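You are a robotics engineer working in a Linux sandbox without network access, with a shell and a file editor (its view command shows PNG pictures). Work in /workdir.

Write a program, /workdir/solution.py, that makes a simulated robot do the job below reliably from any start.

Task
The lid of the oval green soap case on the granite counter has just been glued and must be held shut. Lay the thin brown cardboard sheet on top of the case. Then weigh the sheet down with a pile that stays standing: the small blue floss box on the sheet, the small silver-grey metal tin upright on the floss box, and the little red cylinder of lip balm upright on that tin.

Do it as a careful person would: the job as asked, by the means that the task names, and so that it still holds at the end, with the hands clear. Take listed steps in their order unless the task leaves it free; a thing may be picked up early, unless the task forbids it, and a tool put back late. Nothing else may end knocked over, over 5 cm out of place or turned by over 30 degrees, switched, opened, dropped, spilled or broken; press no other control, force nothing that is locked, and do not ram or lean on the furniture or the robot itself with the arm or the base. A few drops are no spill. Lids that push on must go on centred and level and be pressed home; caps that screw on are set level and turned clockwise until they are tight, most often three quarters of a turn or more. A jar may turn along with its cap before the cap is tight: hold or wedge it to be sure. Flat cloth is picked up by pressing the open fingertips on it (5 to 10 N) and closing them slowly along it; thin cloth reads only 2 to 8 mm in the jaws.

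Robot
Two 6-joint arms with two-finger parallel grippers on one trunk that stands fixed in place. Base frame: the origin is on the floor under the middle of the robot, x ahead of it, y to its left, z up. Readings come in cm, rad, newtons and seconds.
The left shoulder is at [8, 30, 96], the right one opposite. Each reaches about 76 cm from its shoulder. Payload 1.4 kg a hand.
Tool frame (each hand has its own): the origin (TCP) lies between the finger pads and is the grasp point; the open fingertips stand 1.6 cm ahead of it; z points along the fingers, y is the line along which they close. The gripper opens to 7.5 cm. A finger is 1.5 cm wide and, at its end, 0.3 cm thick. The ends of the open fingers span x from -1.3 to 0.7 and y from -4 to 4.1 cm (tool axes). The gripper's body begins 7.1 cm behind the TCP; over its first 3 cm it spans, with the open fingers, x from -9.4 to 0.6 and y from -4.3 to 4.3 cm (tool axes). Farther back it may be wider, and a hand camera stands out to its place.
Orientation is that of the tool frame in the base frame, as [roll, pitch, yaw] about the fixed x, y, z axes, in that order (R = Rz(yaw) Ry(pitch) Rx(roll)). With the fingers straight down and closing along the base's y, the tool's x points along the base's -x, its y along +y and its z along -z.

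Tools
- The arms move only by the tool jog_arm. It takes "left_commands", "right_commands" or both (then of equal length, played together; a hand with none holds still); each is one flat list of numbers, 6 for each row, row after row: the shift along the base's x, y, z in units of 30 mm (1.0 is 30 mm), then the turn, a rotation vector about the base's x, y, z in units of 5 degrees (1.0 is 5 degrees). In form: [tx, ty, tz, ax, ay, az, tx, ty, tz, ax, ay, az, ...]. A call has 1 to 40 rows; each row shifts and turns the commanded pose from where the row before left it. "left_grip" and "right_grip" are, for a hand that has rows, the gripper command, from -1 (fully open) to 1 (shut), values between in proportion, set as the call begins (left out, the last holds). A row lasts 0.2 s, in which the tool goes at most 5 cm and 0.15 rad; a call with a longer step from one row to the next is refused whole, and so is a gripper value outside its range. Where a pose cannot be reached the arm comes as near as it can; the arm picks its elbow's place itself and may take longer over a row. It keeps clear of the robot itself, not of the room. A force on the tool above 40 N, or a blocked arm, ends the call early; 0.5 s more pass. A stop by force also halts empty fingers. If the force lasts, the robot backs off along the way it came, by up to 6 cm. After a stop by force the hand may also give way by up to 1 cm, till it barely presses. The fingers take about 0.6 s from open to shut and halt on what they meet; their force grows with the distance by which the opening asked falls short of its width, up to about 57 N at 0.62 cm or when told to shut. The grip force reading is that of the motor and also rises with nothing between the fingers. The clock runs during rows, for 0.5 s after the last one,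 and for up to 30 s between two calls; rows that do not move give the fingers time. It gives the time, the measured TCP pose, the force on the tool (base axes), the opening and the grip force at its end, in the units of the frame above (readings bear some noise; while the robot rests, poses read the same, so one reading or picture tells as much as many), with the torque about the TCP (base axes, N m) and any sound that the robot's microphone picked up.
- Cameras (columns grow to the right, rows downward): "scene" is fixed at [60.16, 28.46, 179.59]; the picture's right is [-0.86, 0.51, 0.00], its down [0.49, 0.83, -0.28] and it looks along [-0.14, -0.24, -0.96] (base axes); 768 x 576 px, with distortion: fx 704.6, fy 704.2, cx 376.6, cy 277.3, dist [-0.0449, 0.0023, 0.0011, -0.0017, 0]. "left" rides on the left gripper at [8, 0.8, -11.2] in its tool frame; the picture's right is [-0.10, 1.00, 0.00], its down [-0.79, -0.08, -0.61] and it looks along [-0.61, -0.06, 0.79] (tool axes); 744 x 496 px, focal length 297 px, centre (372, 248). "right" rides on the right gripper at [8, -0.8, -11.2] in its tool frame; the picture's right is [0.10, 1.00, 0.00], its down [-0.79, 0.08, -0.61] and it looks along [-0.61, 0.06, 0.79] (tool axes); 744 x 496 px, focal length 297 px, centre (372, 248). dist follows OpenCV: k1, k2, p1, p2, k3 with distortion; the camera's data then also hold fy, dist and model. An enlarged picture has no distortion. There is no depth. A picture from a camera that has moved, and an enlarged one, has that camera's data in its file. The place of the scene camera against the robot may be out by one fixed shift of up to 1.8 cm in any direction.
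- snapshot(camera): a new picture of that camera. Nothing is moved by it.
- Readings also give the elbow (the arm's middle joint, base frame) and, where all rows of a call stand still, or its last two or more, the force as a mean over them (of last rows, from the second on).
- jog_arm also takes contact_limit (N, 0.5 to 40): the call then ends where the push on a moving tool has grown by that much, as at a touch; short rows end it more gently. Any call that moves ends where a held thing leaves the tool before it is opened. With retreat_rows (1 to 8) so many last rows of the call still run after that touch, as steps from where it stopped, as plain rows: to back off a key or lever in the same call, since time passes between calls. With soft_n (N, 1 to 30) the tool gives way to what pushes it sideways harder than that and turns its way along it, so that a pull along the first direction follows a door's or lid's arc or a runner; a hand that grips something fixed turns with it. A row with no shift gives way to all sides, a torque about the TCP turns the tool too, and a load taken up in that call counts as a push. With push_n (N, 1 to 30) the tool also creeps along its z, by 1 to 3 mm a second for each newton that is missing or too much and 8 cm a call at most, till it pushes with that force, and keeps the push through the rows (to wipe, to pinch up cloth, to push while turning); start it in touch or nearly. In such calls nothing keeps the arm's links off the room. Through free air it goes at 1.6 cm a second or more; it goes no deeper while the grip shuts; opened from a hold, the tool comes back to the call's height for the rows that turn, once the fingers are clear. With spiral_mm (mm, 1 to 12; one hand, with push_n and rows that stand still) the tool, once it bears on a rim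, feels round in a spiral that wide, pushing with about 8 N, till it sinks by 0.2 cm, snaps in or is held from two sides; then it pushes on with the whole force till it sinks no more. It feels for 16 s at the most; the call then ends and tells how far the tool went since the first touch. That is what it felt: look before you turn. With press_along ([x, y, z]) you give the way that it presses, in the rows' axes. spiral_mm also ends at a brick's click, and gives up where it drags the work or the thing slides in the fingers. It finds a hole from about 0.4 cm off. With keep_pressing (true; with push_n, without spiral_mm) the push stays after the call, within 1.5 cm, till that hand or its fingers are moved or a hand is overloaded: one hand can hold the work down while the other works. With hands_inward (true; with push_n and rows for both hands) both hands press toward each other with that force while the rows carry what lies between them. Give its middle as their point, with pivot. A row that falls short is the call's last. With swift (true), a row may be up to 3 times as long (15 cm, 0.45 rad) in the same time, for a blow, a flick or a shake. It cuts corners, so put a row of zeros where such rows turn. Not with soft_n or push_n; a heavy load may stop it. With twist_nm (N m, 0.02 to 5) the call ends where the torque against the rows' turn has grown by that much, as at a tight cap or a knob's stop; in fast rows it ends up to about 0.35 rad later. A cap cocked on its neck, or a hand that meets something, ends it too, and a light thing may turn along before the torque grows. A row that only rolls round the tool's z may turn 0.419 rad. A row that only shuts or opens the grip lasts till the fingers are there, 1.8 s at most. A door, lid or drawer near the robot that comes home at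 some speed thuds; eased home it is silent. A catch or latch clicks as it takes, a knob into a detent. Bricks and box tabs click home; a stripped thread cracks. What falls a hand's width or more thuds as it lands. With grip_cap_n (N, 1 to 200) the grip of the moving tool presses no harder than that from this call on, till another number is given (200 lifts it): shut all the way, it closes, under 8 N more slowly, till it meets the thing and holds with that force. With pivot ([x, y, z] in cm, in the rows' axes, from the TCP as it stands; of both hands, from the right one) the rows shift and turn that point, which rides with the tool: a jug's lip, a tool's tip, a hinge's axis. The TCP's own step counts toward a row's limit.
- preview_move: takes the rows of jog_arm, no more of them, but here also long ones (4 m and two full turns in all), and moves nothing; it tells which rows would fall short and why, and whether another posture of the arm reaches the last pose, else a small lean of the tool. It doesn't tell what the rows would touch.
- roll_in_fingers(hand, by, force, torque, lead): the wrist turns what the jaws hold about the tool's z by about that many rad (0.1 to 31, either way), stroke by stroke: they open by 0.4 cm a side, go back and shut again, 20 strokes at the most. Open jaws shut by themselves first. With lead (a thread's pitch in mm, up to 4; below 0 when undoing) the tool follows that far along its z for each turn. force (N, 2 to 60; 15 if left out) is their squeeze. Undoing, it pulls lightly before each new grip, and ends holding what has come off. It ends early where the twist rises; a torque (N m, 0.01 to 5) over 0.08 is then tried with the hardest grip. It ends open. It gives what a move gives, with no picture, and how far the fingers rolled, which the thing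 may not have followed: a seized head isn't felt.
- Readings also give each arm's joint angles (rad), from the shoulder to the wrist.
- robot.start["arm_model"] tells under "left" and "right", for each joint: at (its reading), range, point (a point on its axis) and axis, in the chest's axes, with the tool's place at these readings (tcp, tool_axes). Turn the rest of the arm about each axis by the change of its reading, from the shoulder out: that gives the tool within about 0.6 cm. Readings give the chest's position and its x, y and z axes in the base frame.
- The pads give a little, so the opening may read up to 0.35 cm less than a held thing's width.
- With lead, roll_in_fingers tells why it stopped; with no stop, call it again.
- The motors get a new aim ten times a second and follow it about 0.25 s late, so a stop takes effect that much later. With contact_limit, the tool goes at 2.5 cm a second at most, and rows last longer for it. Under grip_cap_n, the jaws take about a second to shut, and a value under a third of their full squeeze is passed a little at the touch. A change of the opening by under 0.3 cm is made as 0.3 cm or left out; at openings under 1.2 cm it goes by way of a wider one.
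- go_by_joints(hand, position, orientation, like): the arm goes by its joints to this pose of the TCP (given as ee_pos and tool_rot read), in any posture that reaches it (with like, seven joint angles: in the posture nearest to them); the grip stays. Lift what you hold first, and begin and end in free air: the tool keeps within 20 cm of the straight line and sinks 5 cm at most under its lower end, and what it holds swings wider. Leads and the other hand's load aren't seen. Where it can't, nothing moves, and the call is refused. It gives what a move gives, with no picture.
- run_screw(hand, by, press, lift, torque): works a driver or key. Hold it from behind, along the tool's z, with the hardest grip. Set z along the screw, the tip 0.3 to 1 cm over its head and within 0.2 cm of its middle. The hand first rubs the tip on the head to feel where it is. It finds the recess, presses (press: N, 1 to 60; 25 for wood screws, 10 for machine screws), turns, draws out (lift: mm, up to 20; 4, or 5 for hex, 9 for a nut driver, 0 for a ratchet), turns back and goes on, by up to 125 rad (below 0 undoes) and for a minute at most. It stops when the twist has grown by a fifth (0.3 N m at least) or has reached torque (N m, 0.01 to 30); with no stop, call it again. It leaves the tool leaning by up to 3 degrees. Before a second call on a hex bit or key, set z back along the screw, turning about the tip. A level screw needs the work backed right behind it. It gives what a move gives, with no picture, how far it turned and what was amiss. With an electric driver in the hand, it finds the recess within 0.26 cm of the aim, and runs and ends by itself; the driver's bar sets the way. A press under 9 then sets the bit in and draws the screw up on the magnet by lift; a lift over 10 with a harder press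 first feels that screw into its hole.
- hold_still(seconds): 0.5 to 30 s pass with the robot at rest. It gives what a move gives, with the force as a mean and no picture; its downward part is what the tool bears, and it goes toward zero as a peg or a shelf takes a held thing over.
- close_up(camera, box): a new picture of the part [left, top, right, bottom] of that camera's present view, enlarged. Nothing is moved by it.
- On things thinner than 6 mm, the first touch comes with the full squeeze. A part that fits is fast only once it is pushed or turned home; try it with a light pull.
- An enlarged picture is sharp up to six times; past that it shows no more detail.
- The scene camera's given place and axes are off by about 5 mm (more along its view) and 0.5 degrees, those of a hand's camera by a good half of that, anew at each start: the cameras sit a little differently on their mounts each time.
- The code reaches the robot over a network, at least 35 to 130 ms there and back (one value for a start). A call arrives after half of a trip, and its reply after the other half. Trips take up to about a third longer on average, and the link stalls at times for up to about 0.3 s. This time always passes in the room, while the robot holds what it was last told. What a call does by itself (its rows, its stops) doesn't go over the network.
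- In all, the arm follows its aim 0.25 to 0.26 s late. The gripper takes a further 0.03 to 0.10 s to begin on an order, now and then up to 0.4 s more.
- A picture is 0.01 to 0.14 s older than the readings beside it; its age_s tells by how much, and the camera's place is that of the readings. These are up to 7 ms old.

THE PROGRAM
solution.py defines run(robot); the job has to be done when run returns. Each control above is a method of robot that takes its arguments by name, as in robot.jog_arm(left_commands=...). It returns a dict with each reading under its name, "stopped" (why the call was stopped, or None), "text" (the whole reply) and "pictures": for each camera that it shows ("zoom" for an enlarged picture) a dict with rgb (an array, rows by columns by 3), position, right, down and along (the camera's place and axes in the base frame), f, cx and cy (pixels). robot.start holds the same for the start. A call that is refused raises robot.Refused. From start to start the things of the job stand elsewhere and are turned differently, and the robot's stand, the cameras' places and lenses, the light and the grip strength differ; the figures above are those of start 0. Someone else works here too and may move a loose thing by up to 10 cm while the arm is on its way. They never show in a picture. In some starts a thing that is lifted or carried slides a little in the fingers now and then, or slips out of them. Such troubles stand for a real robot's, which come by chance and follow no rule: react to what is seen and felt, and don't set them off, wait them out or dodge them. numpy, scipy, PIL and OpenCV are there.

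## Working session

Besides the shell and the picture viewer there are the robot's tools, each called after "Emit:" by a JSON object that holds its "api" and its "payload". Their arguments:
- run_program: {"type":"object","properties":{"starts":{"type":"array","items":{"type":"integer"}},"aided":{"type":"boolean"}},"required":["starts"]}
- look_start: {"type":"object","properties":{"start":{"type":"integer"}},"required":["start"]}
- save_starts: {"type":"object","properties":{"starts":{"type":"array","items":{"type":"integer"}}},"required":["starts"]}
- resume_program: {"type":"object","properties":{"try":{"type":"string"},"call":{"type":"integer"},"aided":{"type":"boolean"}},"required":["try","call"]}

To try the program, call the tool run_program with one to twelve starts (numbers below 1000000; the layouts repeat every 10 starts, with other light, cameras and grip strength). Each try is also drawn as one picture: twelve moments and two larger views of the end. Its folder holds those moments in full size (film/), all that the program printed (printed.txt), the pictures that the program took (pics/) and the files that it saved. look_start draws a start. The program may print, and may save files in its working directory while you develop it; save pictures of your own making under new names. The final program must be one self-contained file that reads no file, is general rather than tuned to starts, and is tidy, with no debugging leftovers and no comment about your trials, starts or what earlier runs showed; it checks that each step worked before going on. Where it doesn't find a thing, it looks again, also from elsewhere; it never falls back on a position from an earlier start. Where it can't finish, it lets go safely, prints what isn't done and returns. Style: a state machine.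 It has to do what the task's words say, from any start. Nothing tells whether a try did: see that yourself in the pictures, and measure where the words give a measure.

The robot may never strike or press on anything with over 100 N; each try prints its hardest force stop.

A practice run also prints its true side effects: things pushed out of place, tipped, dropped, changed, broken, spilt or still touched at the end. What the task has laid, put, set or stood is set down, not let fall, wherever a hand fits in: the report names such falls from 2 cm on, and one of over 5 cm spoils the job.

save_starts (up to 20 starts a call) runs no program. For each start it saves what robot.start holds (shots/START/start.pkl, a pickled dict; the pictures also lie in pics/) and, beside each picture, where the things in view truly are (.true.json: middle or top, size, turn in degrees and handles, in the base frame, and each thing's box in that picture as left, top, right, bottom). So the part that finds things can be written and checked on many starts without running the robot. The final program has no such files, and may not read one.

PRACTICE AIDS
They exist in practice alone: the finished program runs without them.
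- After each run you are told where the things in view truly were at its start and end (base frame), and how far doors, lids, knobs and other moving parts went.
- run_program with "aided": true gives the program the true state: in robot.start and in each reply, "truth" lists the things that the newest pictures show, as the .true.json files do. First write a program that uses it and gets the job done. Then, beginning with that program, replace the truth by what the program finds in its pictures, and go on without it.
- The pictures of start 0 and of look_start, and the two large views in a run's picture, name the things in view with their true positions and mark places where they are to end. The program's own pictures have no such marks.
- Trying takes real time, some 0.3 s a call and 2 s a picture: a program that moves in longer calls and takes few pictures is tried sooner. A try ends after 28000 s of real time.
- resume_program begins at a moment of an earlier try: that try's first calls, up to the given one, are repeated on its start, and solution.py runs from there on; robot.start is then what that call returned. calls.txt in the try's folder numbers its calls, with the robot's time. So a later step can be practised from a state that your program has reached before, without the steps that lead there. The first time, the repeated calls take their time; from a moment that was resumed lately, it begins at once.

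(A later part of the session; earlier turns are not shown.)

View /workdir/dev/ov0.png

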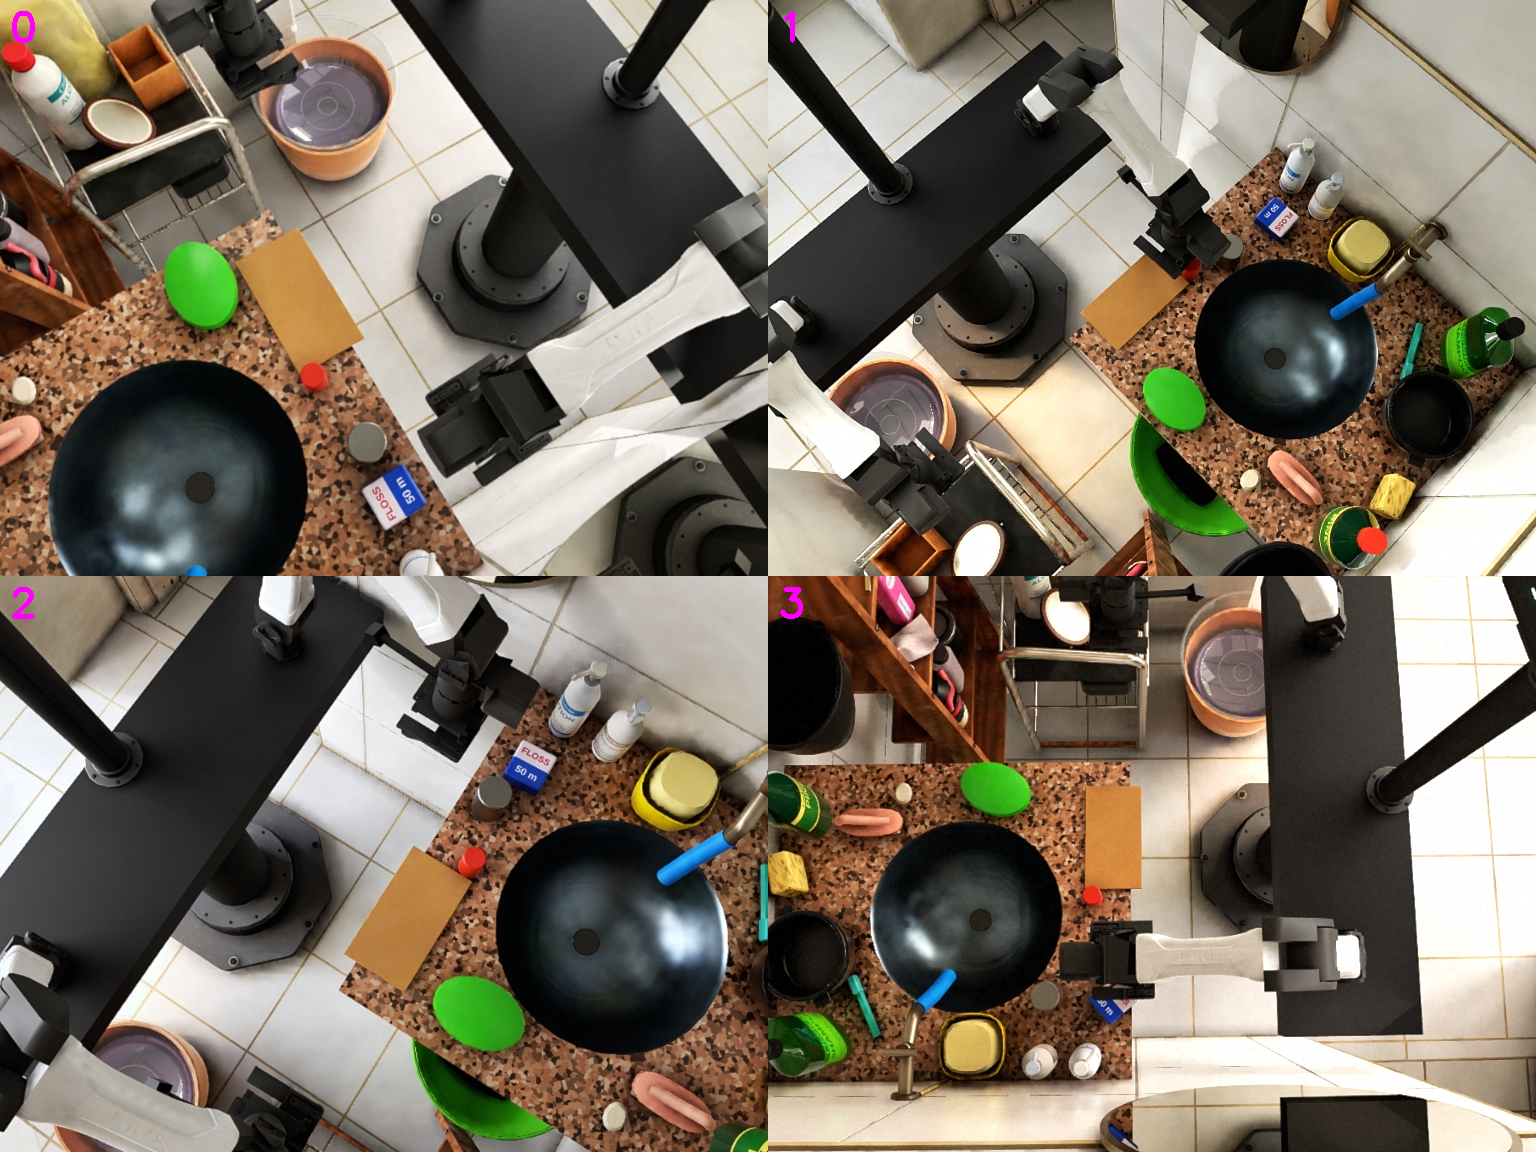

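View /workdir/dev/ov4.png

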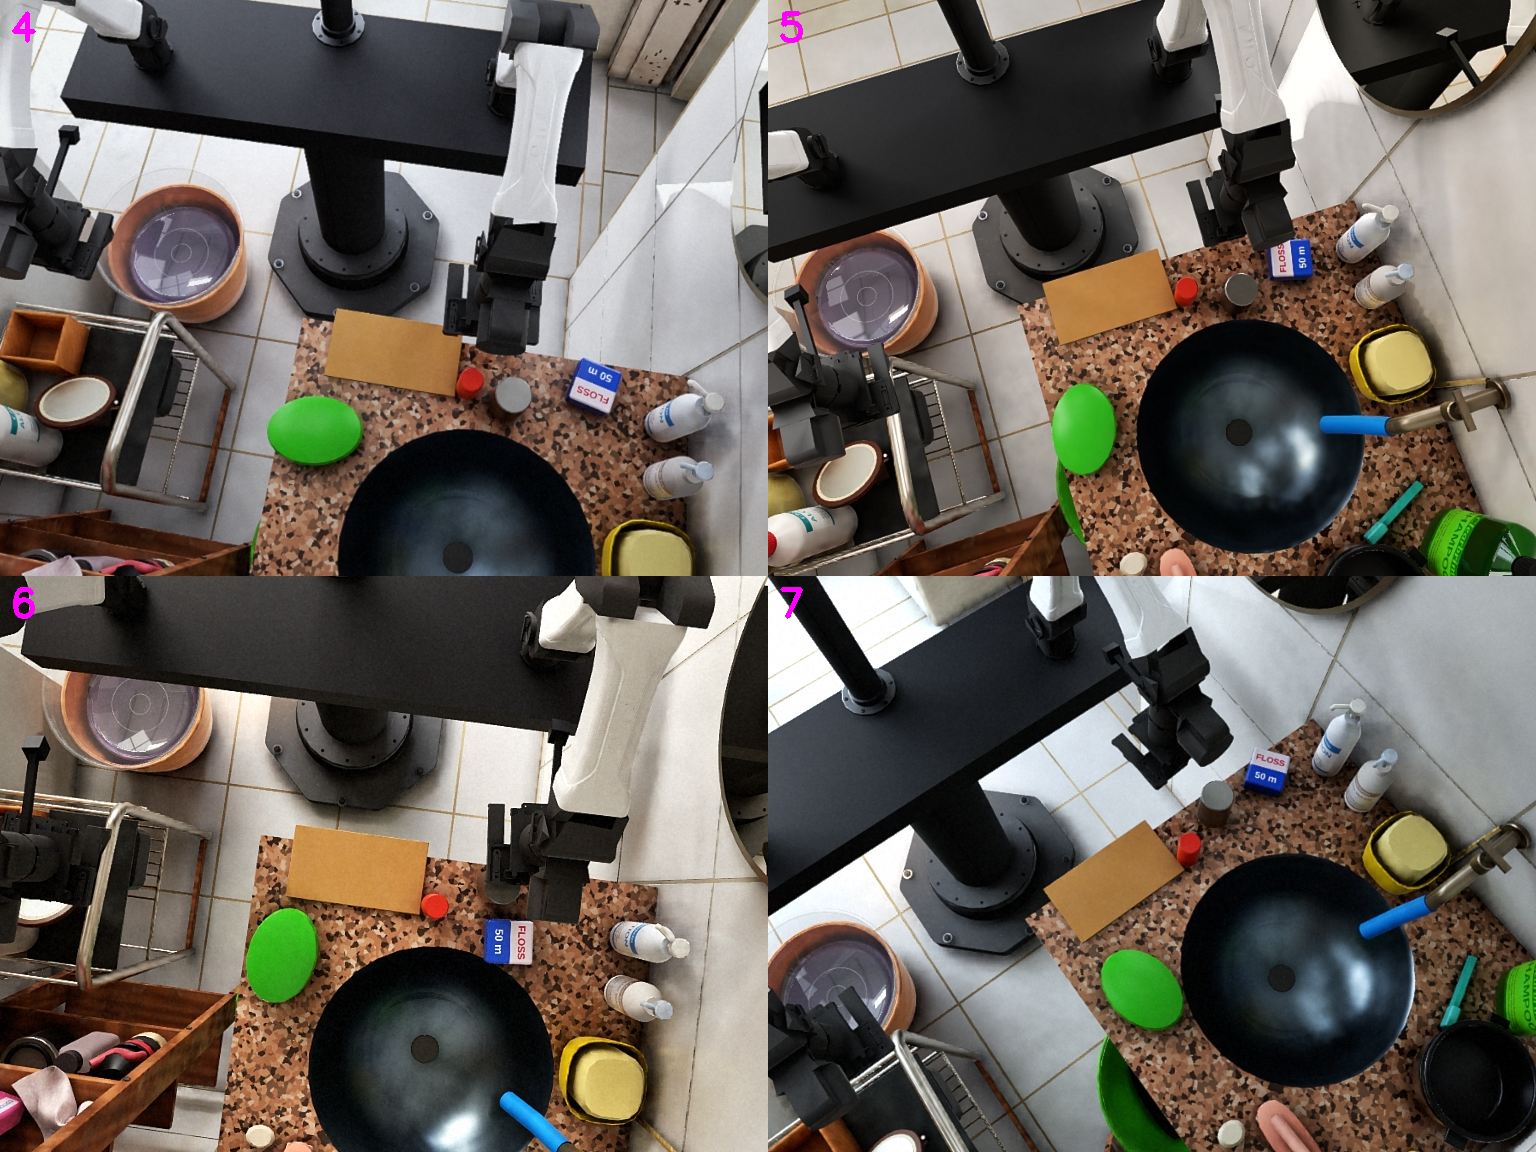

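View /workdir/dev/ov8.png

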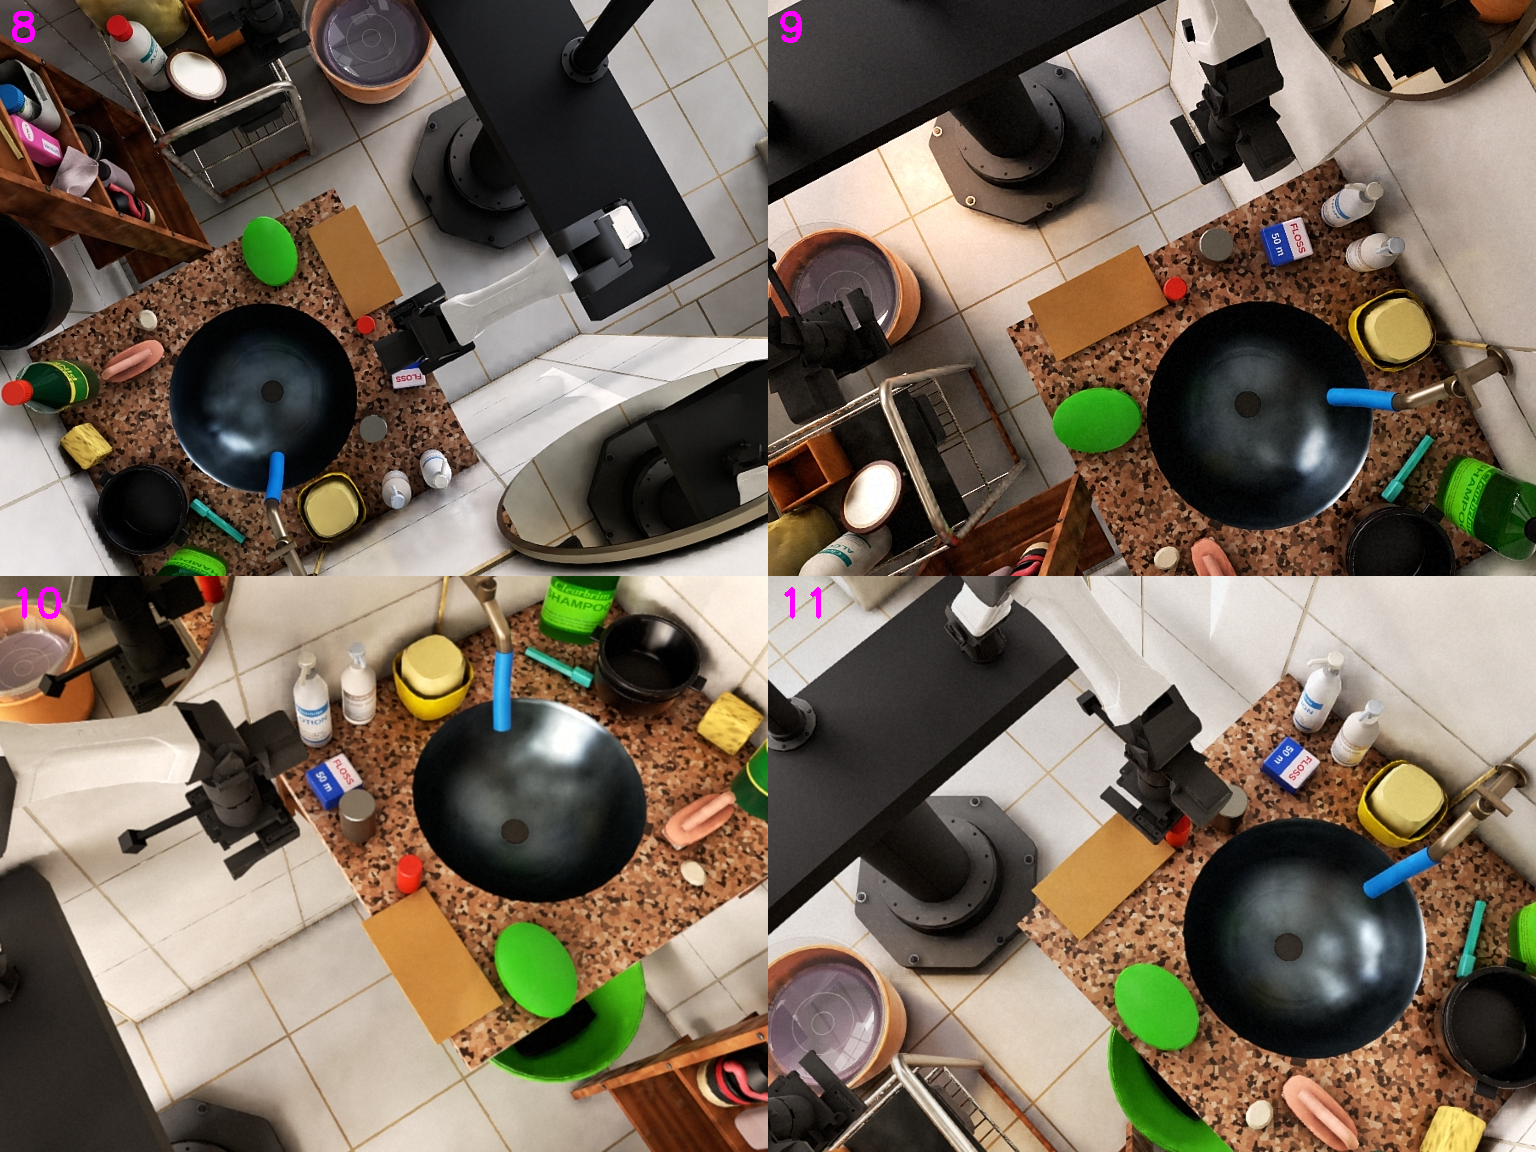

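```bash
cd /workdir; cat > dev/kin.py <<'E'
import numpy as np, pickle
from scipy.spatial.transform import Rotation as Rot
def rv(v): return Rot.from_rotvec(v).as_matrix()
def axis_rot(a,t):
    K=np.array([[0,-a[2],a[1]],[a[2],0,-a[0]],[-a[1],a[0],0]])
    return np.eye(3)+np.sin(t)*K+(1-np.cos(t))*K@K
class Kin:
    def __init__(s,start,hand):
        m=start['arm_model'][hand]; c=np.array(start['chest position'])
        s.idx=[i for i,a in enumerate(m['axis']) if np.linalg.norm(a)>.5]
        s.at=np.array(m['at'])[s.idx]; s.rng=np.array(m['range'])[s.idx]
        s.pt=np.array(m['point'])[s.idx]+c; s.ax=np.array(m['axis'])[s.idx]; s.ax/=np.linalg.norm(s.ax,axis=1)[:,None]
        s.tcp=np.array(m['tcp'])+c; s.R=Rot.from_matrix(np.array(m['tool_axes']).T).as_matrix()
    def fk(s,q):
        R=np.eye(3);t=np.zeros(3);P=[];A=[]
        for i in range(6):
            P.append(R@s.pt[i]+t);A.append(R@s.ax[i])
            r=axis_rot(s.ax[i],q[i]-s.at[i]); t=t+R@(s.pt[i]-r@s.pt[i]); R=R@r
        return R@s.tcp+t,R@s.R,np.array(P),np.array(A)
    def ik(s,p,R,q=None,n=60):
        q=s.at.copy() if q is None else q.copy()
        for k in range(n):
            pp,RR,P,A=s.fk(q)
            e=np.r_[(p-pp)/20,Rot.from_matrix(R@RR.T).as_rotvec()]
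            if np.abs(e).max()<1e-4: break
            J=np.vstack([np.cross(A,pp-P).T/20,A.T])
            d=J.T@np.linalg.solve(J@J.T+1e-3*np.eye(6),e)
            d*=min(1,.5/np.abs(d).max())
            q=np.clip(q+d,s.rng[:,0],s.rng[:,1])
        return q,np.linalg.norm(e[:3])*20,np.linalg.norm(e[3:])
def tool(yaw,alpha,roll=0):
    z=np.array([np.sin(alpha),0,-np.cos(alpha)]);x=np.array([-np.cos(alpha),0,-np.sin(alpha)]);y=np.cross(z,x)
    return rv([0,0,yaw])@np.c_[x,y,z]@rv([0,0,roll])
E
cat > dev/t1.py <<'E'
import sys; sys.path.insert(0,'dev')
from kin import *
import json
np.set_printoptions(precision=2,suppress=True,linewidth=150)
D=np.radians
for s in range(10):
    d=pickle.load(open(f'shots/{s}/start.pkl','rb'))
    T={t['name']:t for t in json.load(open(f'shots/{s}/pics/000_scene.true.json'))['things']}
    K={h:Kin(d,h) for h in('left','right')}
    c=np.array(T['soap box']['centre'])
    print('start',s,c)
    for h in K:
        b=K[h].pt[0]
        def ok(p,yaw=None):
            out=[]
            for a in range(0,95,5):
                y=np.arctan2(p[1]-b[1],p[0]-b[0]) if yaw is None else yaw
                q,e,r=K[h].ik(p,tool(y,D(a)))
                if e<.1 and r<.01: out.append(a)
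            return (out[0],out[-1]) if out else None
        print('  ',h,'place',[ok(np.r_[c[:2],z]) for z in (93,99,106)],'pick',[ok(np.array(T[n]['centre'])) for n in('floss box','small tin','lip balm')])
E
python3 dev/t1.py
```

```text
start 0 [65.8 -4.8 88. ]
   left place [(60, 90), (65, 90), (70, 90)] pick [(15, 90), (15, 90), (25, 90)]
   right place [(50, 90), (55, 90), (60, 90)] pick [None, (75, 90), (55, 90)]
start 1 [64.  10.1 88. ]
   left place [(40, 90), (45, 90), (55, 90)] pick [(10, 90), (5, 85), (0, 85)]
   right place [(60, 90), (65, 90), (75, 90)] pick [None, None, (65, 90)]
start 2 [60.3 -3.1 88. ]
   left place [(45, 90), (50, 90), (60, 90)] pick [(0, 80), (0, 85), (0, 85)]
   right place [(40, 90), (45, 90), (50, 90)] pick [(75, 90), (50, 90), (35, 90)]
start 3 [66.1 -0.1 88. ]
   left place [(55, 90), (60, 90), (65, 90)] pick [(0, 80), (15, 90), (0, 85)]
   right place [(55, 90), (60, 90), (65, 90)] pick [(90, 90), None, (45, 90)]
start 4 [63.4  9.5 88. ]
   left place [(40, 90), (45, 90), (55, 90)] pick [(5, 85), (10, 90), (5, 90)]
   right place [(60, 90), (65, 90), (70, 90)] pick [None, None, (80, 90)]
start 5 [58.2 -1.  88. ]
   left place [(40, 90), (45, 90), (55, 90)] pick [(0, 80), (0, 85), (0, 80)]
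   right place [(35, 90), (40, 90), (50, 90)] pick [(80, 90), (55, 90), (40, 90)]
start 6 [53.2 -0.1 88. ]
   left place [(30, 90), (35, 90), (45, 90)] pick [(0, 80), (0, 80), (0, 80)]
   right place [(30, 90), (35, 90), (45, 90)] pick [(65, 90), (50, 90), (40, 90)]
start 7 [61.   6.7 88. ]
   left place [(35, 90), (40, 90), (50, 90)] pick [(0, 80), (0, 85), (0, 85)]
   right place [(50, 90), (55, 90), (65, 90)] pick [None, (70, 90), (55, 90)]
start 8 [62.9  4.6 88. ]
   left place [(40, 90), (50, 90), (55, 90)] pick [(0, 85), (25, 90), (10, 90)]
   right place [(50, 90), (55, 90), (65, 90)] pick [None, None, (65, 90)]
start 9 [70.4 -4.5 88. ]
   left place [(70, 90), (75, 90), (80, 90)] pick [(20, 90), (15, 90), (25, 90)]
   right place [(60, 90), (65, 90), (70, 90)] pick [None, (65, 90), (55, 90)]
```

```bash
cd /workdir; cat > dev/t2.py <<'E'
import sys; sys.path.insert(0,'dev')
from kin import *
import json
np.set_printoptions(precision=2,suppress=True,linewidth=150)
D=np.radians
for s in (0,1,2,5,6,9):
    d=pickle.load(open(f'shots/{s}/start.pkl','rb'))
    T={t['name']:t for t in json.load(open(f'shots/{s}/pics/000_scene.true.json'))['things']}
    K={h:Kin(d,h) for h in('left','right')}
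    c=np.array(T['cardboard sheet']['centre'])
    print('start',s,c)
    for h in K:
        for roll in (90,-90):
          for a in (90,80,70):
            out=[]
            for yaw in range(-60,91,10):
                p=c+[-4.5,0,0]
                q0=K[h].at.copy(); 
                q,e,r=K[h].ik(p,tool(D(yaw),D(a),D(roll)),n=150)
                if e<.1 and r<.01: out.append(yaw)
                if yaw==0: qq=q
            print('   ',h,roll,a,out,qq)
E
python3 dev/t2.py
```

```text
start 0 [55.5  3.2 86.2]
    left 90 90 [-10, 0, 10, 20, 30] [ 0.83  1.04  1.93 -1.4   2.4  -1.57]
    left 90 80 [-60, -50, -40, -30, -20, -10, 0, 10, 20, 30, 40] [ 0.83  0.88  1.97 -1.03  2.38 -1.38]
    left 90 70 [-60, -50, -40, -30, -20, -10, 0, 10, 20, 30, 40] [ 0.82  0.77  1.93 -0.64  2.32 -1.22]
    left -90 90 [-60, -50, 20, 30] [ 0.67  0.97  2.22 -1.54  2.24  1.57]
    left -90 80 [-60, -50, -40, -30, -20, -10, 0, 10, 20] [ 0.66  0.79  2.25 -1.25  2.22  1.71]
    left -90 70 [-60, -50, -40, -30, -20, -10, 0, 10] [ 0.65  0.65  2.23 -0.87  2.18  1.83]
    right 90 90 [-30, -20, -10, 0, 10, 20, 30, 40, 50, 60, 70, 80, 90] [ 0.79  1.02  2.02 -1.46  2.36  1.57]
    right 90 80 [-20, -10, 0, 10, 20, 30, 40, 50, 60, 70, 80, 90] [ 0.79  0.85  2.05 -1.09  2.34  1.74]
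    right 90 70 [-10, 0, 10, 20, 30, 40, 50, 60, 70, 80, 90] [ 0.78  0.73  2.02 -0.71  2.29  1.89]
    right -90 90 [-30, -20, -10, 0, 10, 20, 30, 40, 50, 60, 70, 80, 90] [ 0.92  1.13  1.67 -1.23  2.49 -1.57]
    right -90 80 [-30, -20, -10, 0, 10, 20, 30, 40, 50, 60, 70, 80, 90] [ 0.92  0.99  1.7  -0.83  2.47 -1.35]
    right -90 70 [-30, -20, -10, 0, 10, 20, 30, 40, 50, 60, 70, 80] [ 0.91  0.89  1.65 -0.44  2.4  -1.16]
start 1 [45.5 18.2 86.2]
    left 90 90 [] [ 0.72  0.96  2.83 -1.54  2.3  -1.57]
    left 90 80 [10, 20, 30, 40, 50] [ 0.72  0.71  2.74 -1.54  2.27 -1.42]
    left 90 70 [-50, -40, -30, -20, -10, 0, 10, 20, 30, 40, 50, 60] [ 0.7   0.45  2.73 -1.17  2.22 -1.29]
    left -90 90 [] [ 0.39  1.13  3.05 -1.54  1.96  1.57]
    left -90 80 [-60, -50, 30] [ 0.38  0.76  3.03 -1.54  1.94  1.64]
    left -90 70 [-60, -50, -40, -30, -20, -10, 0, 10, 20] [ 0.37  0.45  2.92 -1.42  1.91  1.7 ]
    right 90 90 [-10, 0, 10, 20, 30, 40, 50, 60, 70, 80, 90] [ 1.17  1.14  1.65 -1.22  2.74  1.57]
    right 90 80 [0, 10, 20, 30, 40, 50, 60, 70, 80, 90] [ 1.17  0.98  1.67 -0.65  2.71  1.96]
    right 90 70 [10, 20, 30, 40, 50, 60, 70, 80, 90] [ 1.15  0.89  1.59 -0.18  2.6   2.06]
    right -90 90 [-10, 0, 10, 20, 30, 40, 50, 60, 70, 80, 90] [ 1.23  1.38  1.06 -0.87  2.81 -1.57]
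    right -90 80 [-10, 0, 10, 20, 30, 40, 50, 60, 70, 80, 90] [ 1.23  1.24  1.06 -0.25  2.76 -1.11]
    right -90 70 [0, 10, 20, 30, 40, 50, 60, 70, 80, 90] [ 1.22  1.23  0.89  0.27  2.65 -0.82]
start 2 [45.5  3.2 86.2]
    left 90 90 [10, 20] [ 1.04  0.97  2.21 -1.54  2.61 -1.57]
    left 90 80 [-30, -20, -10, 0, 10, 20, 30] [ 1.03  0.76  2.25 -1.11  2.58 -1.29]
    left 90 70 [-60, -50, -40, -30, -20, -10, 0, 10, 20, 30, 40] [ 1.02  0.62  2.21 -0.65  2.5  -1.07]
    left -90 90 [] [ 0.88  0.93  2.58 -1.54  2.46  1.57]
    left -90 80 [-60, -50, 0, 10] [ 0.88  0.7   2.56 -1.42  2.43  1.78]
    left -90 70 [-60, -50, -40, -30, -20, -10, 0] [ 0.86  0.5   2.54 -0.95  2.36  1.95]
    right 90 90 [-20, 80, 90] [ 1.    0.95  2.31 -1.54  2.57  1.57]
    right 90 80 [-10, 0, 10, 20, 30, 40, 50, 60, 70, 80, 90] [ 1.    0.74  2.34 -1.2   2.54  1.83]
    right 90 70 [0, 10, 20, 30, 40, 50, 60, 70, 80, 90] [ 0.98  0.58  2.3  -0.74  2.46  2.04]
    right -90 90 [-20, -10, 0, 10] [ 1.12  1.03  1.95 -1.41  2.69 -1.57]
    right -90 80 [-30, -20, -10, 0, 10, 20, 30, 40, 50, 60, 70, 80, 90] [ 1.11  0.85  1.98 -0.88  2.65 -1.23]
    right -90 70 [-30, -20, -10, 0, 10, 20, 30, 40, 50, 60, 70, 80] [ 1.09  0.74  1.92 -0.42  2.56 -0.98]
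start 5 [40.5  8.2 86.2]
    left 90 90 [] [ 1.1   0.94  2.52 -1.54  2.67 -1.57]
    left 90 80 [-10, 0, 10, 20, 30, 40] [ 1.09  0.68  2.54 -1.28  2.63 -1.25]
    left 90 70 [-60, -50, -40, -30, -20, -10, 0, 10, 20, 30, 40] [ 1.07  0.47  2.5  -0.76  2.54 -1.01]
    left -90 90 [] [ 0.92  0.98  3.05 -1.54  2.49  1.57]
    left -90 80 [10] [ 0.91  0.71  2.85 -1.54  2.46  1.79]
    left -90 70 [-60, -50, -40, -30, -20, -10, 0] [ 0.88  0.39  2.83 -1.13  2.38  1.96]
    right 90 90 [-10, 90] [ 1.19  0.97  2.21 -1.54  2.76  1.57]
    right 90 80 [0, 10, 20, 30, 40, 50, 60, 70, 80, 90] [ 1.19  0.74  2.24 -0.97  2.72  1.98]
    right 90 70 [10, 20, 30, 40, 50, 60, 70, 80, 90] [ 1.17  0.6   2.18 -0.46  2.61  2.06]
    right -90 90 [-10, 0, 10, 20] [ 1.27  1.08  1.81 -1.32  2.84 -1.57]
    right -90 80 [-20, -10, 0, 10, 20, 30, 40, 50, 60, 70, 80, 90] [ 1.26  0.89  1.81 -0.61  2.79 -1.07]
    right -90 70 [-20, -10, 0, 10, 20, 30, 40, 50, 60, 70, 80, 90] [ 1.25  0.81  1.72 -0.11  2.67 -0.78]
start 6 [40.5  8.2 86.2]
    left 90 90 [] [ 1.1   0.94  2.52 -1.54  2.67 -1.57]
    left 90 80 [-10, 0, 10, 20, 30, 40] [ 1.09  0.67  2.54 -1.28  2.63 -1.25]
    left 90 70 [-60, -50, -40, -30, -20, -10, 0, 10, 20, 30, 40] [ 1.07  0.47  2.5  -0.76  2.54 -1.01]
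    left -90 90 [] [ 0.92  0.98  3.05 -1.54  2.49  1.57]
    left -90 80 [10] [ 0.91  0.71  2.85 -1.54  2.46  1.79]
    left -90 70 [-60, -50, -40, -30, -20, -10, 0] [ 0.88  0.39  2.83 -1.13  2.38  1.96]
    right 90 90 [-10, 90] [ 1.19  0.97  2.21 -1.54  2.77  1.57]
    right 90 80 [0, 10, 20, 30, 40, 50, 60, 70, 80, 90] [ 1.19  0.74  2.24 -0.97  2.72  1.98]
    right 90 70 [10, 20, 30, 40, 50, 60, 70, 80, 90] [ 1.17  0.6   2.18 -0.46  2.61  2.06]
    right -90 90 [-10, 0, 10, 20] [ 1.27  1.08  1.81 -1.32  2.84 -1.57]
    right -90 80 [-20, -10, 0, 10, 20, 30, 40, 50, 60, 70, 80, 90] [ 1.26  0.89  1.81 -0.61  2.79 -1.07]
    right -90 70 [-20, -10, 0, 10, 20, 30, 40, 50, 60, 70, 80, 90] [ 1.25  0.81  1.72 -0.11  2.67 -0.78]
start 9 [55.5  3.2 86.2]
    left 90 90 [-10, 0, 10, 20, 30] [ 0.83  1.04  1.93 -1.4   2.4  -1.57]
    left 90 80 [-60, -50, -40, -30, -20, -10, 0, 10, 20, 30, 40] [ 0.83  0.88  1.97 -1.03  2.38 -1.38]
    left 90 70 [-60, -50, -40, -30, -20, -10, 0, 10, 20, 30, 40] [ 0.82  0.77  1.93 -0.64  2.32 -1.22]
    left -90 90 [-60, -50, 20, 30] [ 0.67  0.97  2.22 -1.54  2.24  1.57]
    left -90 80 [-60, -50, -40, -30, -20, -10, 0, 10, 20] [ 0.66  0.79  2.25 -1.25  2.22  1.71]
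    left -90 70 [-60, -50, -40, -30, -20, -10, 0, 10] [ 0.65  0.65  2.23 -0.87  2.18  1.83]
    right 90 90 [-30, -20, -10, 0, 10, 20, 30, 40, 50, 60, 70, 80, 90] [ 0.79  1.02  2.02 -1.46  2.36  1.57]
    right 90 80 [-20, -10, 0, 10, 20, 30, 40, 50, 60, 70, 80, 90] [ 0.79  0.85  2.05 -1.09  2.34  1.74]
    right 90 70 [-10, 0, 10, 20, 30, 40, 50, 60, 70, 80, 90] [ 0.78  0.73  2.02 -0.71  2.29  1.89]
    right -90 90 [-30, -20, -10, 0, 10, 20, 30, 40, 50, 60, 70, 80, 90] [ 0.92  1.13  1.67 -1.23  2.5  -1.57]
    right -90 80 [-30, -20, -10, 0, 10, 20, 30, 40, 50, 60, 70, 80, 90] [ 0.92  0.99  1.7  -0.83  2.47 -1.35]
    right -90 70 [-30, -20, -10, 0, 10, 20, 30, 40, 50, 60, 70, 80] [ 0.91  0.89  1.65 -0.44  2.4  -1.16]
```

```bash
cd /workdir
cat > solution.py <<'E'
import numpy as np, pickle
from scipy.spatial.transform import Rotation as Rot
np.set_printoptions(precision=2,suppress=True,linewidth=150)
D=np.radians
def rv(v): return Rot.from_rotvec(v).as_matrix()
def tool(yaw,alpha,roll=0):
    z=np.array([np.sin(alpha),0,-np.cos(alpha)]);x=np.array([-np.cos(alpha),0,-np.sin(alpha)]);y=np.cross(z,x)
    return rv([0,0,yaw])@np.c_[x,y,z]@rv([0,0,roll])
def run(robot):
    log=[]
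    r=robot.start
    T={t['name']:t for t in r['truth']} if isinstance(r['truth'],list) else r['truth']
    print(r['truth'])
    cmd={h:(np.array(r[h+'_ee_pos']),Rot.from_euler('xyz',r[h+'_tool_rot']).as_matrix()) for h in('left','right')}
    def move(h,p,R,**kw):
        p=np.array(p,float)
        p0,R0=cmd[h]; w=Rot.from_matrix(R@R0.T).as_rotvec()
        n=int(max(1,np.ceil(max(np.linalg.norm(p-p0)/3,np.linalg.norm(w)/.12))))
        rows=np.tile(np.r_[(p-p0)/n/3,np.degrees(w)/n/5],n)
        r=robot.jog_arm(**{h+'_commands':rows.tolist()},**kw)
        cmd[h]=(p,R)
        Rm=Rot.from_euler('xyz',r[h+'_tool_rot']).as_matrix()
        print(h,'t',r['clock'],'err',np.array(r[h+'_ee_pos'])-p,np.degrees(Rot.from_matrix(Rm@R.T).as_rotvec()),'F',r[h+'_ft_force'],r['stopped'],list(r.get('pictures',{})))
        log.append(r)
        return r
    def snap(c):
        r=robot.snapshot(camera=c); log.append(r); return r
    S=np.array(T['cardboard sheet']['centre']); C=np.array(T['soap box']['centre'])
    pl=cmd['left'][0]; pr=cmd['right'][0]
    r=move('left',[pl[0]-5,pl[1],104],cmd['left'][1]); print(r['text'])
    move('right',[pr[0],pr[1],104],cmd['right'][1])
    r=snap('scene'); print(r['text'])
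    b=T['soap box']['box']
    log.append(robot.close_up(camera='scene',box=[b[0]-20,b[1]-20,b[2]+20,b[3]+20]))
    move('right',[S[0]-12,S[1]-12,100],tool(D(25),D(30))); snap('right')
    move('right',[S[0]-10,S[1]-12,97],tool(D(25),D(55))); snap('right')
    move('right',[S[0]-10,S[1]-12,97],tool(D(25),D(75))); snap('right')
    move('right',[S[0]-10,S[1]-12,95],tool(D(25),D(88),D(-90))); snap('right')
    move('right',[S[0]-10,S[1]-8,86.2],tool(D(25),D(90),D(-90))); snap('right'); snap('scene')
    move('left',[S[0]-8,S[1]+25,104],tool(D(0),D(20))); snap('left')
    move('left',[S[0]-8,S[1]+25,98],tool(D(0),D(45))); snap('left')
    move('left',[S[0]-8,S[1]+25,95],tool(D(-20),D(65))); snap('left'); snap('scene')
    pickle.dump((robot.start,log),open('log.pkl','wb'))
E
```

```text
(no output)
```

Emit:
{"api": "run_program", "payload": {"starts": [0], "aided": true}}

```text
start 0: the program crashed; ended at 4 s after 3 calls; force stops 0; side effects: none; picture: runs/002_start0/film.png
truly, at the start (base frame, cm): cardboard sheet middle [55.5, 3.2, 86.2], turned -90.0 degrees; soap box middle [65.8, -4.8, 88.0], turned -94.0 degrees; floss box middle [58.0, 32.0, 87.5], turned -90.0 degrees; small tin middle [57.5, 24.7, 89.5], turned -158.0 degrees; lip balm middle [59.0, 14.1, 89.0], turned -90.0 degrees; body lotion bottle middle [60.0, 41.0, 93.3], turned -40.0 degrees; body lotion pump middle [59.7, 40.6, 103.0], slid to -0.0 (shut 0.0, open 1.3)
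truly, at the end (base frame, cm): cardboard sheet middle [55.5, 3.2, 86.2], turned -90.0 degrees; soap box middle [65.8, -4.8, 88.0], turned -94.0 degrees; floss box middle [58.0, 32.0, 87.5], turned -90.0 degrees; small tin middle [57.5, 24.7, 89.5], turned -158.0 degrees; lip balm middle [59.0, 14.1, 89.0], turned -90.0 degrees; body lotion pump middle [59.7, 40.6, 103.0], slid to -0.0 (shut 0.0, open 1.3); body lotion bottle middle [60.0, 41.0, 93.3], turned -40.0 degrees
truly, parts that move: body lotion pump slides from 0 (shut) to 13 (open) mm: -0 at the start, -0 to -0 on the way, -0 at the end
[{'name': 'cardboard sheet', 'centre': [55.5, 3.2, 86.2], 'size': [18.5, 10.0, 0.4], 'yaw': -90.0, 'tilt': 0, 'foot_top_z': [86.0, 86.4]}, {'name': 'soap box', 'centre': [65.8, -4.8, 88.0], 'size': [12.9, 9.2, 4.0], 'yaw': -94.0, 'tilt': 0, 'foot_top_z': [86.0, 90.0]}, {'name': 'floss box', 'centre': [58.0, 32.0, 87.5], 'size': [5.8, 6.2, 3.0], 'yaw': -90.0, 'tilt': 0, 'foot_top_z': [86.0, 89.0]}, {'name': 'small tin', 'centre': [57.5, 24.7, 89.5], 'size': [4.8, 4.8, 7.0], 'yaw': -158.0, 'tilt': 0, 'foot_top_z': [86.0, 93.0]}, {'name': 'lip balm', 'centre': [59.0, 14.1, 89.0], 'size': [3.2, 3.2, 6.0], 'yaw': -90.0, 'tilt': 0, 'foot_top_z': [86.0, 92.0]}, {'name': 'body lotion bottle', 'centre': [60.0, 41.0, 93.3], 'size': [4.6, 4.6, 14.7], 'yaw': -40.0, 'tilt': 0, 'foot_top_z': [86.0, 100.7]}, {'name': 'body lotion pump', 'centre': [59.7, 40.6, 103.0], 'handles': [[60.0, 41.0, 103.8]], 'moves': 'slides', 'axis': [0.0, 0.0, -1.0], 'now': -0.0, 'shut_open': [0.0, 1.3]}]
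left t 1.8 err [ 0.57  0.01 -2.08] [-0.05  0.63  0.  ] F [-2.3, -0.1, -3.4] None []
clock: 1.8
left_ee_pos: [35.19, 30.09, 101.92]
left_tool_rot: [3.135, -0.017, 3.134]
left_ft_force: [-2.3, -0.1, -3.4]
left_ft_torque: [0.01, -0.04, 0.02]
left_grip_width: 7.49
left_gripper_force: 0.1
left_joint angles: [0.002, 0.278, 0.0, 1.354, 1.529, 1.578, -0.005]
left_elbow: [15.21, 30.0, 121.4]
left hand out of reach, approached as far as the arm can: row 6 (row 6: joint 4 at its end (1 is at the shoulder); short by 1.7 cm and 0.0 rad)
right_ee_pos: [39.81, -30.07, 88.47]
right_tool_rot: [3.138, 0.005, -3.141]
right_ft_force: [-0.9, -0.5, -0.4]
right_ft_torque: [0.02, -0.01, -0.01]
right_grip_width: 7.49
right_gripper_force: 0.0
right_joint angles: [-0.003, 0.466, 0.0, 1.628, 1.042, 1.567, -0.003]
right_elbow: [19.88, -30.09, 119.59]
left joints allow a turn about the tool's z of: [2.094, -2.094]
chest position: [0.0, 0.0, 95.99]
chest axes: [[1.0, 0.0, 0.0], [0.0, 1.0, 0.0], [0.0, 0.0, 1.0]]
right t 3.6 err [-0.11 -0.08 -3.1 ] [ 0.   -0.11 -0.  ] F [-4.9, 0.0, -3.7] None []
taken
Traceback (most recent call last):
  File "solution.py", line 33, in run
    b=T['soap box']['box']
      ~~~~~~~~~~~~~^^^^^^^
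KeyError: 'box'
```

```bash
cd /workdir; python3 - <<'E'
s=open('solution.py').read()
s=s.replace("r=move('left',[pl[0]-5,pl[1],104],cmd['left'][1]); print(r['text'])","r=move('left',[pl[0]-3,pl[1],100],tool(0,D(10)))")
s=s.replace("move('right',[pr[0],pr[1],104],cmd['right'][1])","move('right',[pr[0],pr[1],100],tool(0,D(10)))")
s=s.replace("r=snap('scene'); print(r['text'])","r=snap('scene'); print(r.keys())")
s=s.replace("b=T['soap box']['box']","b=[165, 242, 237, 329]").replace("    print(r['truth'])\n","")
s=s.replace("        log.append(r)\n","        log.append(r)\n        if 'out of reach' in r['text']: print([l for l in r['text'].split('\\n') if 'reach' in l])\n")
open('solution.py','w').write(s)
E
```

```text
(no output)
```

Emit:
{"api": "run_program", "payload": {"starts": [0], "aided": true}}

```text
start 0: the program ran to its end; ended at 17 s after 22 calls; force stops 0; side effects: none; picture: runs/003_start0/film.png
truly, at the start (base frame, cm): cardboard sheet middle [55.5, 3.2, 86.2], turned -90.0 degrees; soap box middle [65.8, -4.8, 88.0], turned -94.0 degrees; floss box middle [58.0, 32.0, 87.5], turned -90.0 degrees; small tin middle [57.5, 24.7, 89.5], turned -158.0 degrees; lip balm middle [59.0, 14.1, 89.0], turned -90.0 degrees; body lotion bottle middle [60.0, 41.0, 93.3], turned -40.0 degrees; body lotion pump middle [59.7, 40.6, 103.0], slid to -0.0 (shut 0.0, open 1.3)
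truly, at the end (base frame, cm): cardboard sheet middle [55.5, 3.2, 86.2], turned -90.0 degrees; soap box middle [65.8, -4.8, 88.0], turned -94.0 degrees; floss box middle [58.0, 32.0, 87.5], turned -90.0 degrees; small tin middle [57.5, 24.7, 89.5], turned -158.0 degrees; lip balm middle [59.0, 14.1, 89.0], turned -90.0 degrees; body lotion bottle middle [60.0, 41.0, 93.3], turned -40.0 degrees; body lotion pump middle [59.7, 40.6, 103.0], slid to -0.0 (shut 0.0, open 1.3); hand wash pump middle [67.4, 40.9, 100.0], slid to -0.0 (shut 0.0, open 1.3); hand wash bottle middle [67.5, 41.2, 91.8], turned -10.0 degrees; round soap cake middle [78.5, 38.6, 90.5], turned -90.0 degrees; soap tub middle [78.5, 38.6, 89.0], turned -90.0 degrees; washbasin tap middle [85.7, 38.0, 107.1], turned to 0.0 degrees (shut 0.0, open 120.0)
truly, parts that move: body lotion pump slides from 0 (shut) to 13 (open) mm: -0 at the start, -0 to -0 on the way, -0 at the end; hand wash pump slides from 0 (shut) to 13 (open) mm: -0 at the start, -0 to -0 on the way, -0 at the end; washbasin tap turns from 0 (shut) to 120 (open) degrees: 0 at the start, 0 to 0 on the way, 0 at the end
left t 1.5 err [ 0.05  0.02 -0.42] [ 0.2   0.37 -0.06] F [3.9, -1.4, 0.4] None []
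right t 2.8 err [ 0.06 -0.09 -0.52] [0.09 0.89 0.05] F [0.3, -0.2, -3.0] None []
dict_keys(['stopped', 'text', 'taken', 'truth', 'pictures'])
right t 5.1 err [-0.36 -0.24 -0.16] [ 0.07  0.39 -0.14] F [-6.2, -3.6, -2.5] None []
right t 6.5 err [-0.04  0.18 -0.41] [-0.14  0.82 -0.02] F [1.0, 1.1, 0.0] None []
right t 7.7 err [ 0.04  0.06 -0.09] [ 0.12  0.37 -0.1 ] F [5.5, 1.6, -1.3] None []
right t 11.2 err [0.02 0.12 0.23] [0.3  0.03 0.03] F [-0.4, 0.0, 3.0] None []
right t 12.2 err [-0.02 -3.15  6.71] [-0.86  2.39  0.03] F [0.7, -1.2, 0.6] None []
['right hand out of reach, approached as far as the arm can: row 2 (row 2: joint 4 at its end (1 is at the shoulder); short by 2.5 cm and 0.017 rad)']
left t 13.8 err [-0.07  0.02  0.16] [ 0.03 -0.28 -0.19] F [6.0, 0.6, 3.9] None []
left t 15.3 err [ 0.2  -0.04 -0.13] [-0.23  0.37  0.09] F [6.6, -0.4, 2.7] None []
left t 16.9 err [ 0.05 -0.14  0.34] [-0.07 -0.07  0.23] F [-1.3, -0.5, 1.6] None []
```

```bash
cd /workdir; ls runs/003_start0 runs/003_start0/pics; cat runs/003_start0/calls.txt | cut -c1-150 | head -8; cat > dev/mont.py <<'E'
import sys,cv2,numpy as np
# usage: mont.py out cols scale files...
out,cols,sc=sys.argv[1],int(sys.argv[2]),float(sys.argv[3])
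ims=[]
for f in sys.argv[4:]:
    im=cv2.imread(f)
    if 'left' in f or 'right' in f: im=im[::-1,::-1].copy()
    w,h=int(744*sc),int(496*sc)
    k=min(w/im.shape[1],h/im.shape[0]); im=cv2.resize(im,None,fx=k,fy=k,interpolation=cv2.INTER_AREA)
    c=np.zeros((h,w,3),np.uint8); c[:im.shape[0],:im.shape[1]]=im[:h,:w]
    cv2.putText(c,'/'.join(f.split('/')[-3::2]).replace('.png',''),(4,14),0,.45,(255,0,255),1); ims.append(c)
while len(ims)%cols: ims.append(np.zeros_like(ims[0]))
cv2.imwrite(out,np.vstack([np.hstack(ims[i:i+cols]) for i in range(0,len(ims),cols)]))
E
python3 dev/mont.py dev/m.png 2 1 $(ls runs/003_start0/pics/*right.png | tail -5| head -4) $(ls runs/003_start0/pics/*left.png | tail -2)
```

```text
runs/003_start0:
calls.txt
film
film.png
log.pkl
pics
printed.txt
solution.py

runs/003_start0/pics:
000_left.json
000_left.png
000_right.json
000_right.png
000_scene.json
000_scene.png
003_scene.json
003_scene.png
004_zoom.json
004_zoom.png
006_right.json
006_right.png
008_right.json
008_right.png
010_right.json
010_right.png
013_right.json
013_right.png
015_right.json
015_right.png
016_scene.json
016_scene.png
018_left.json
018_left.png
020_left.json
020_left.png
022_left.json
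022_left.png
023_scene.json
023_scene.png
1 1.5 s jog_arm
2 2.8 s jog_arm
3 2.9 s snapshot
4 3.0 s close_up
5 5.1 s jog_arm
6 5.2 s snapshot
7 6.5 s jog_arm
8 6.6 s snapshot
```

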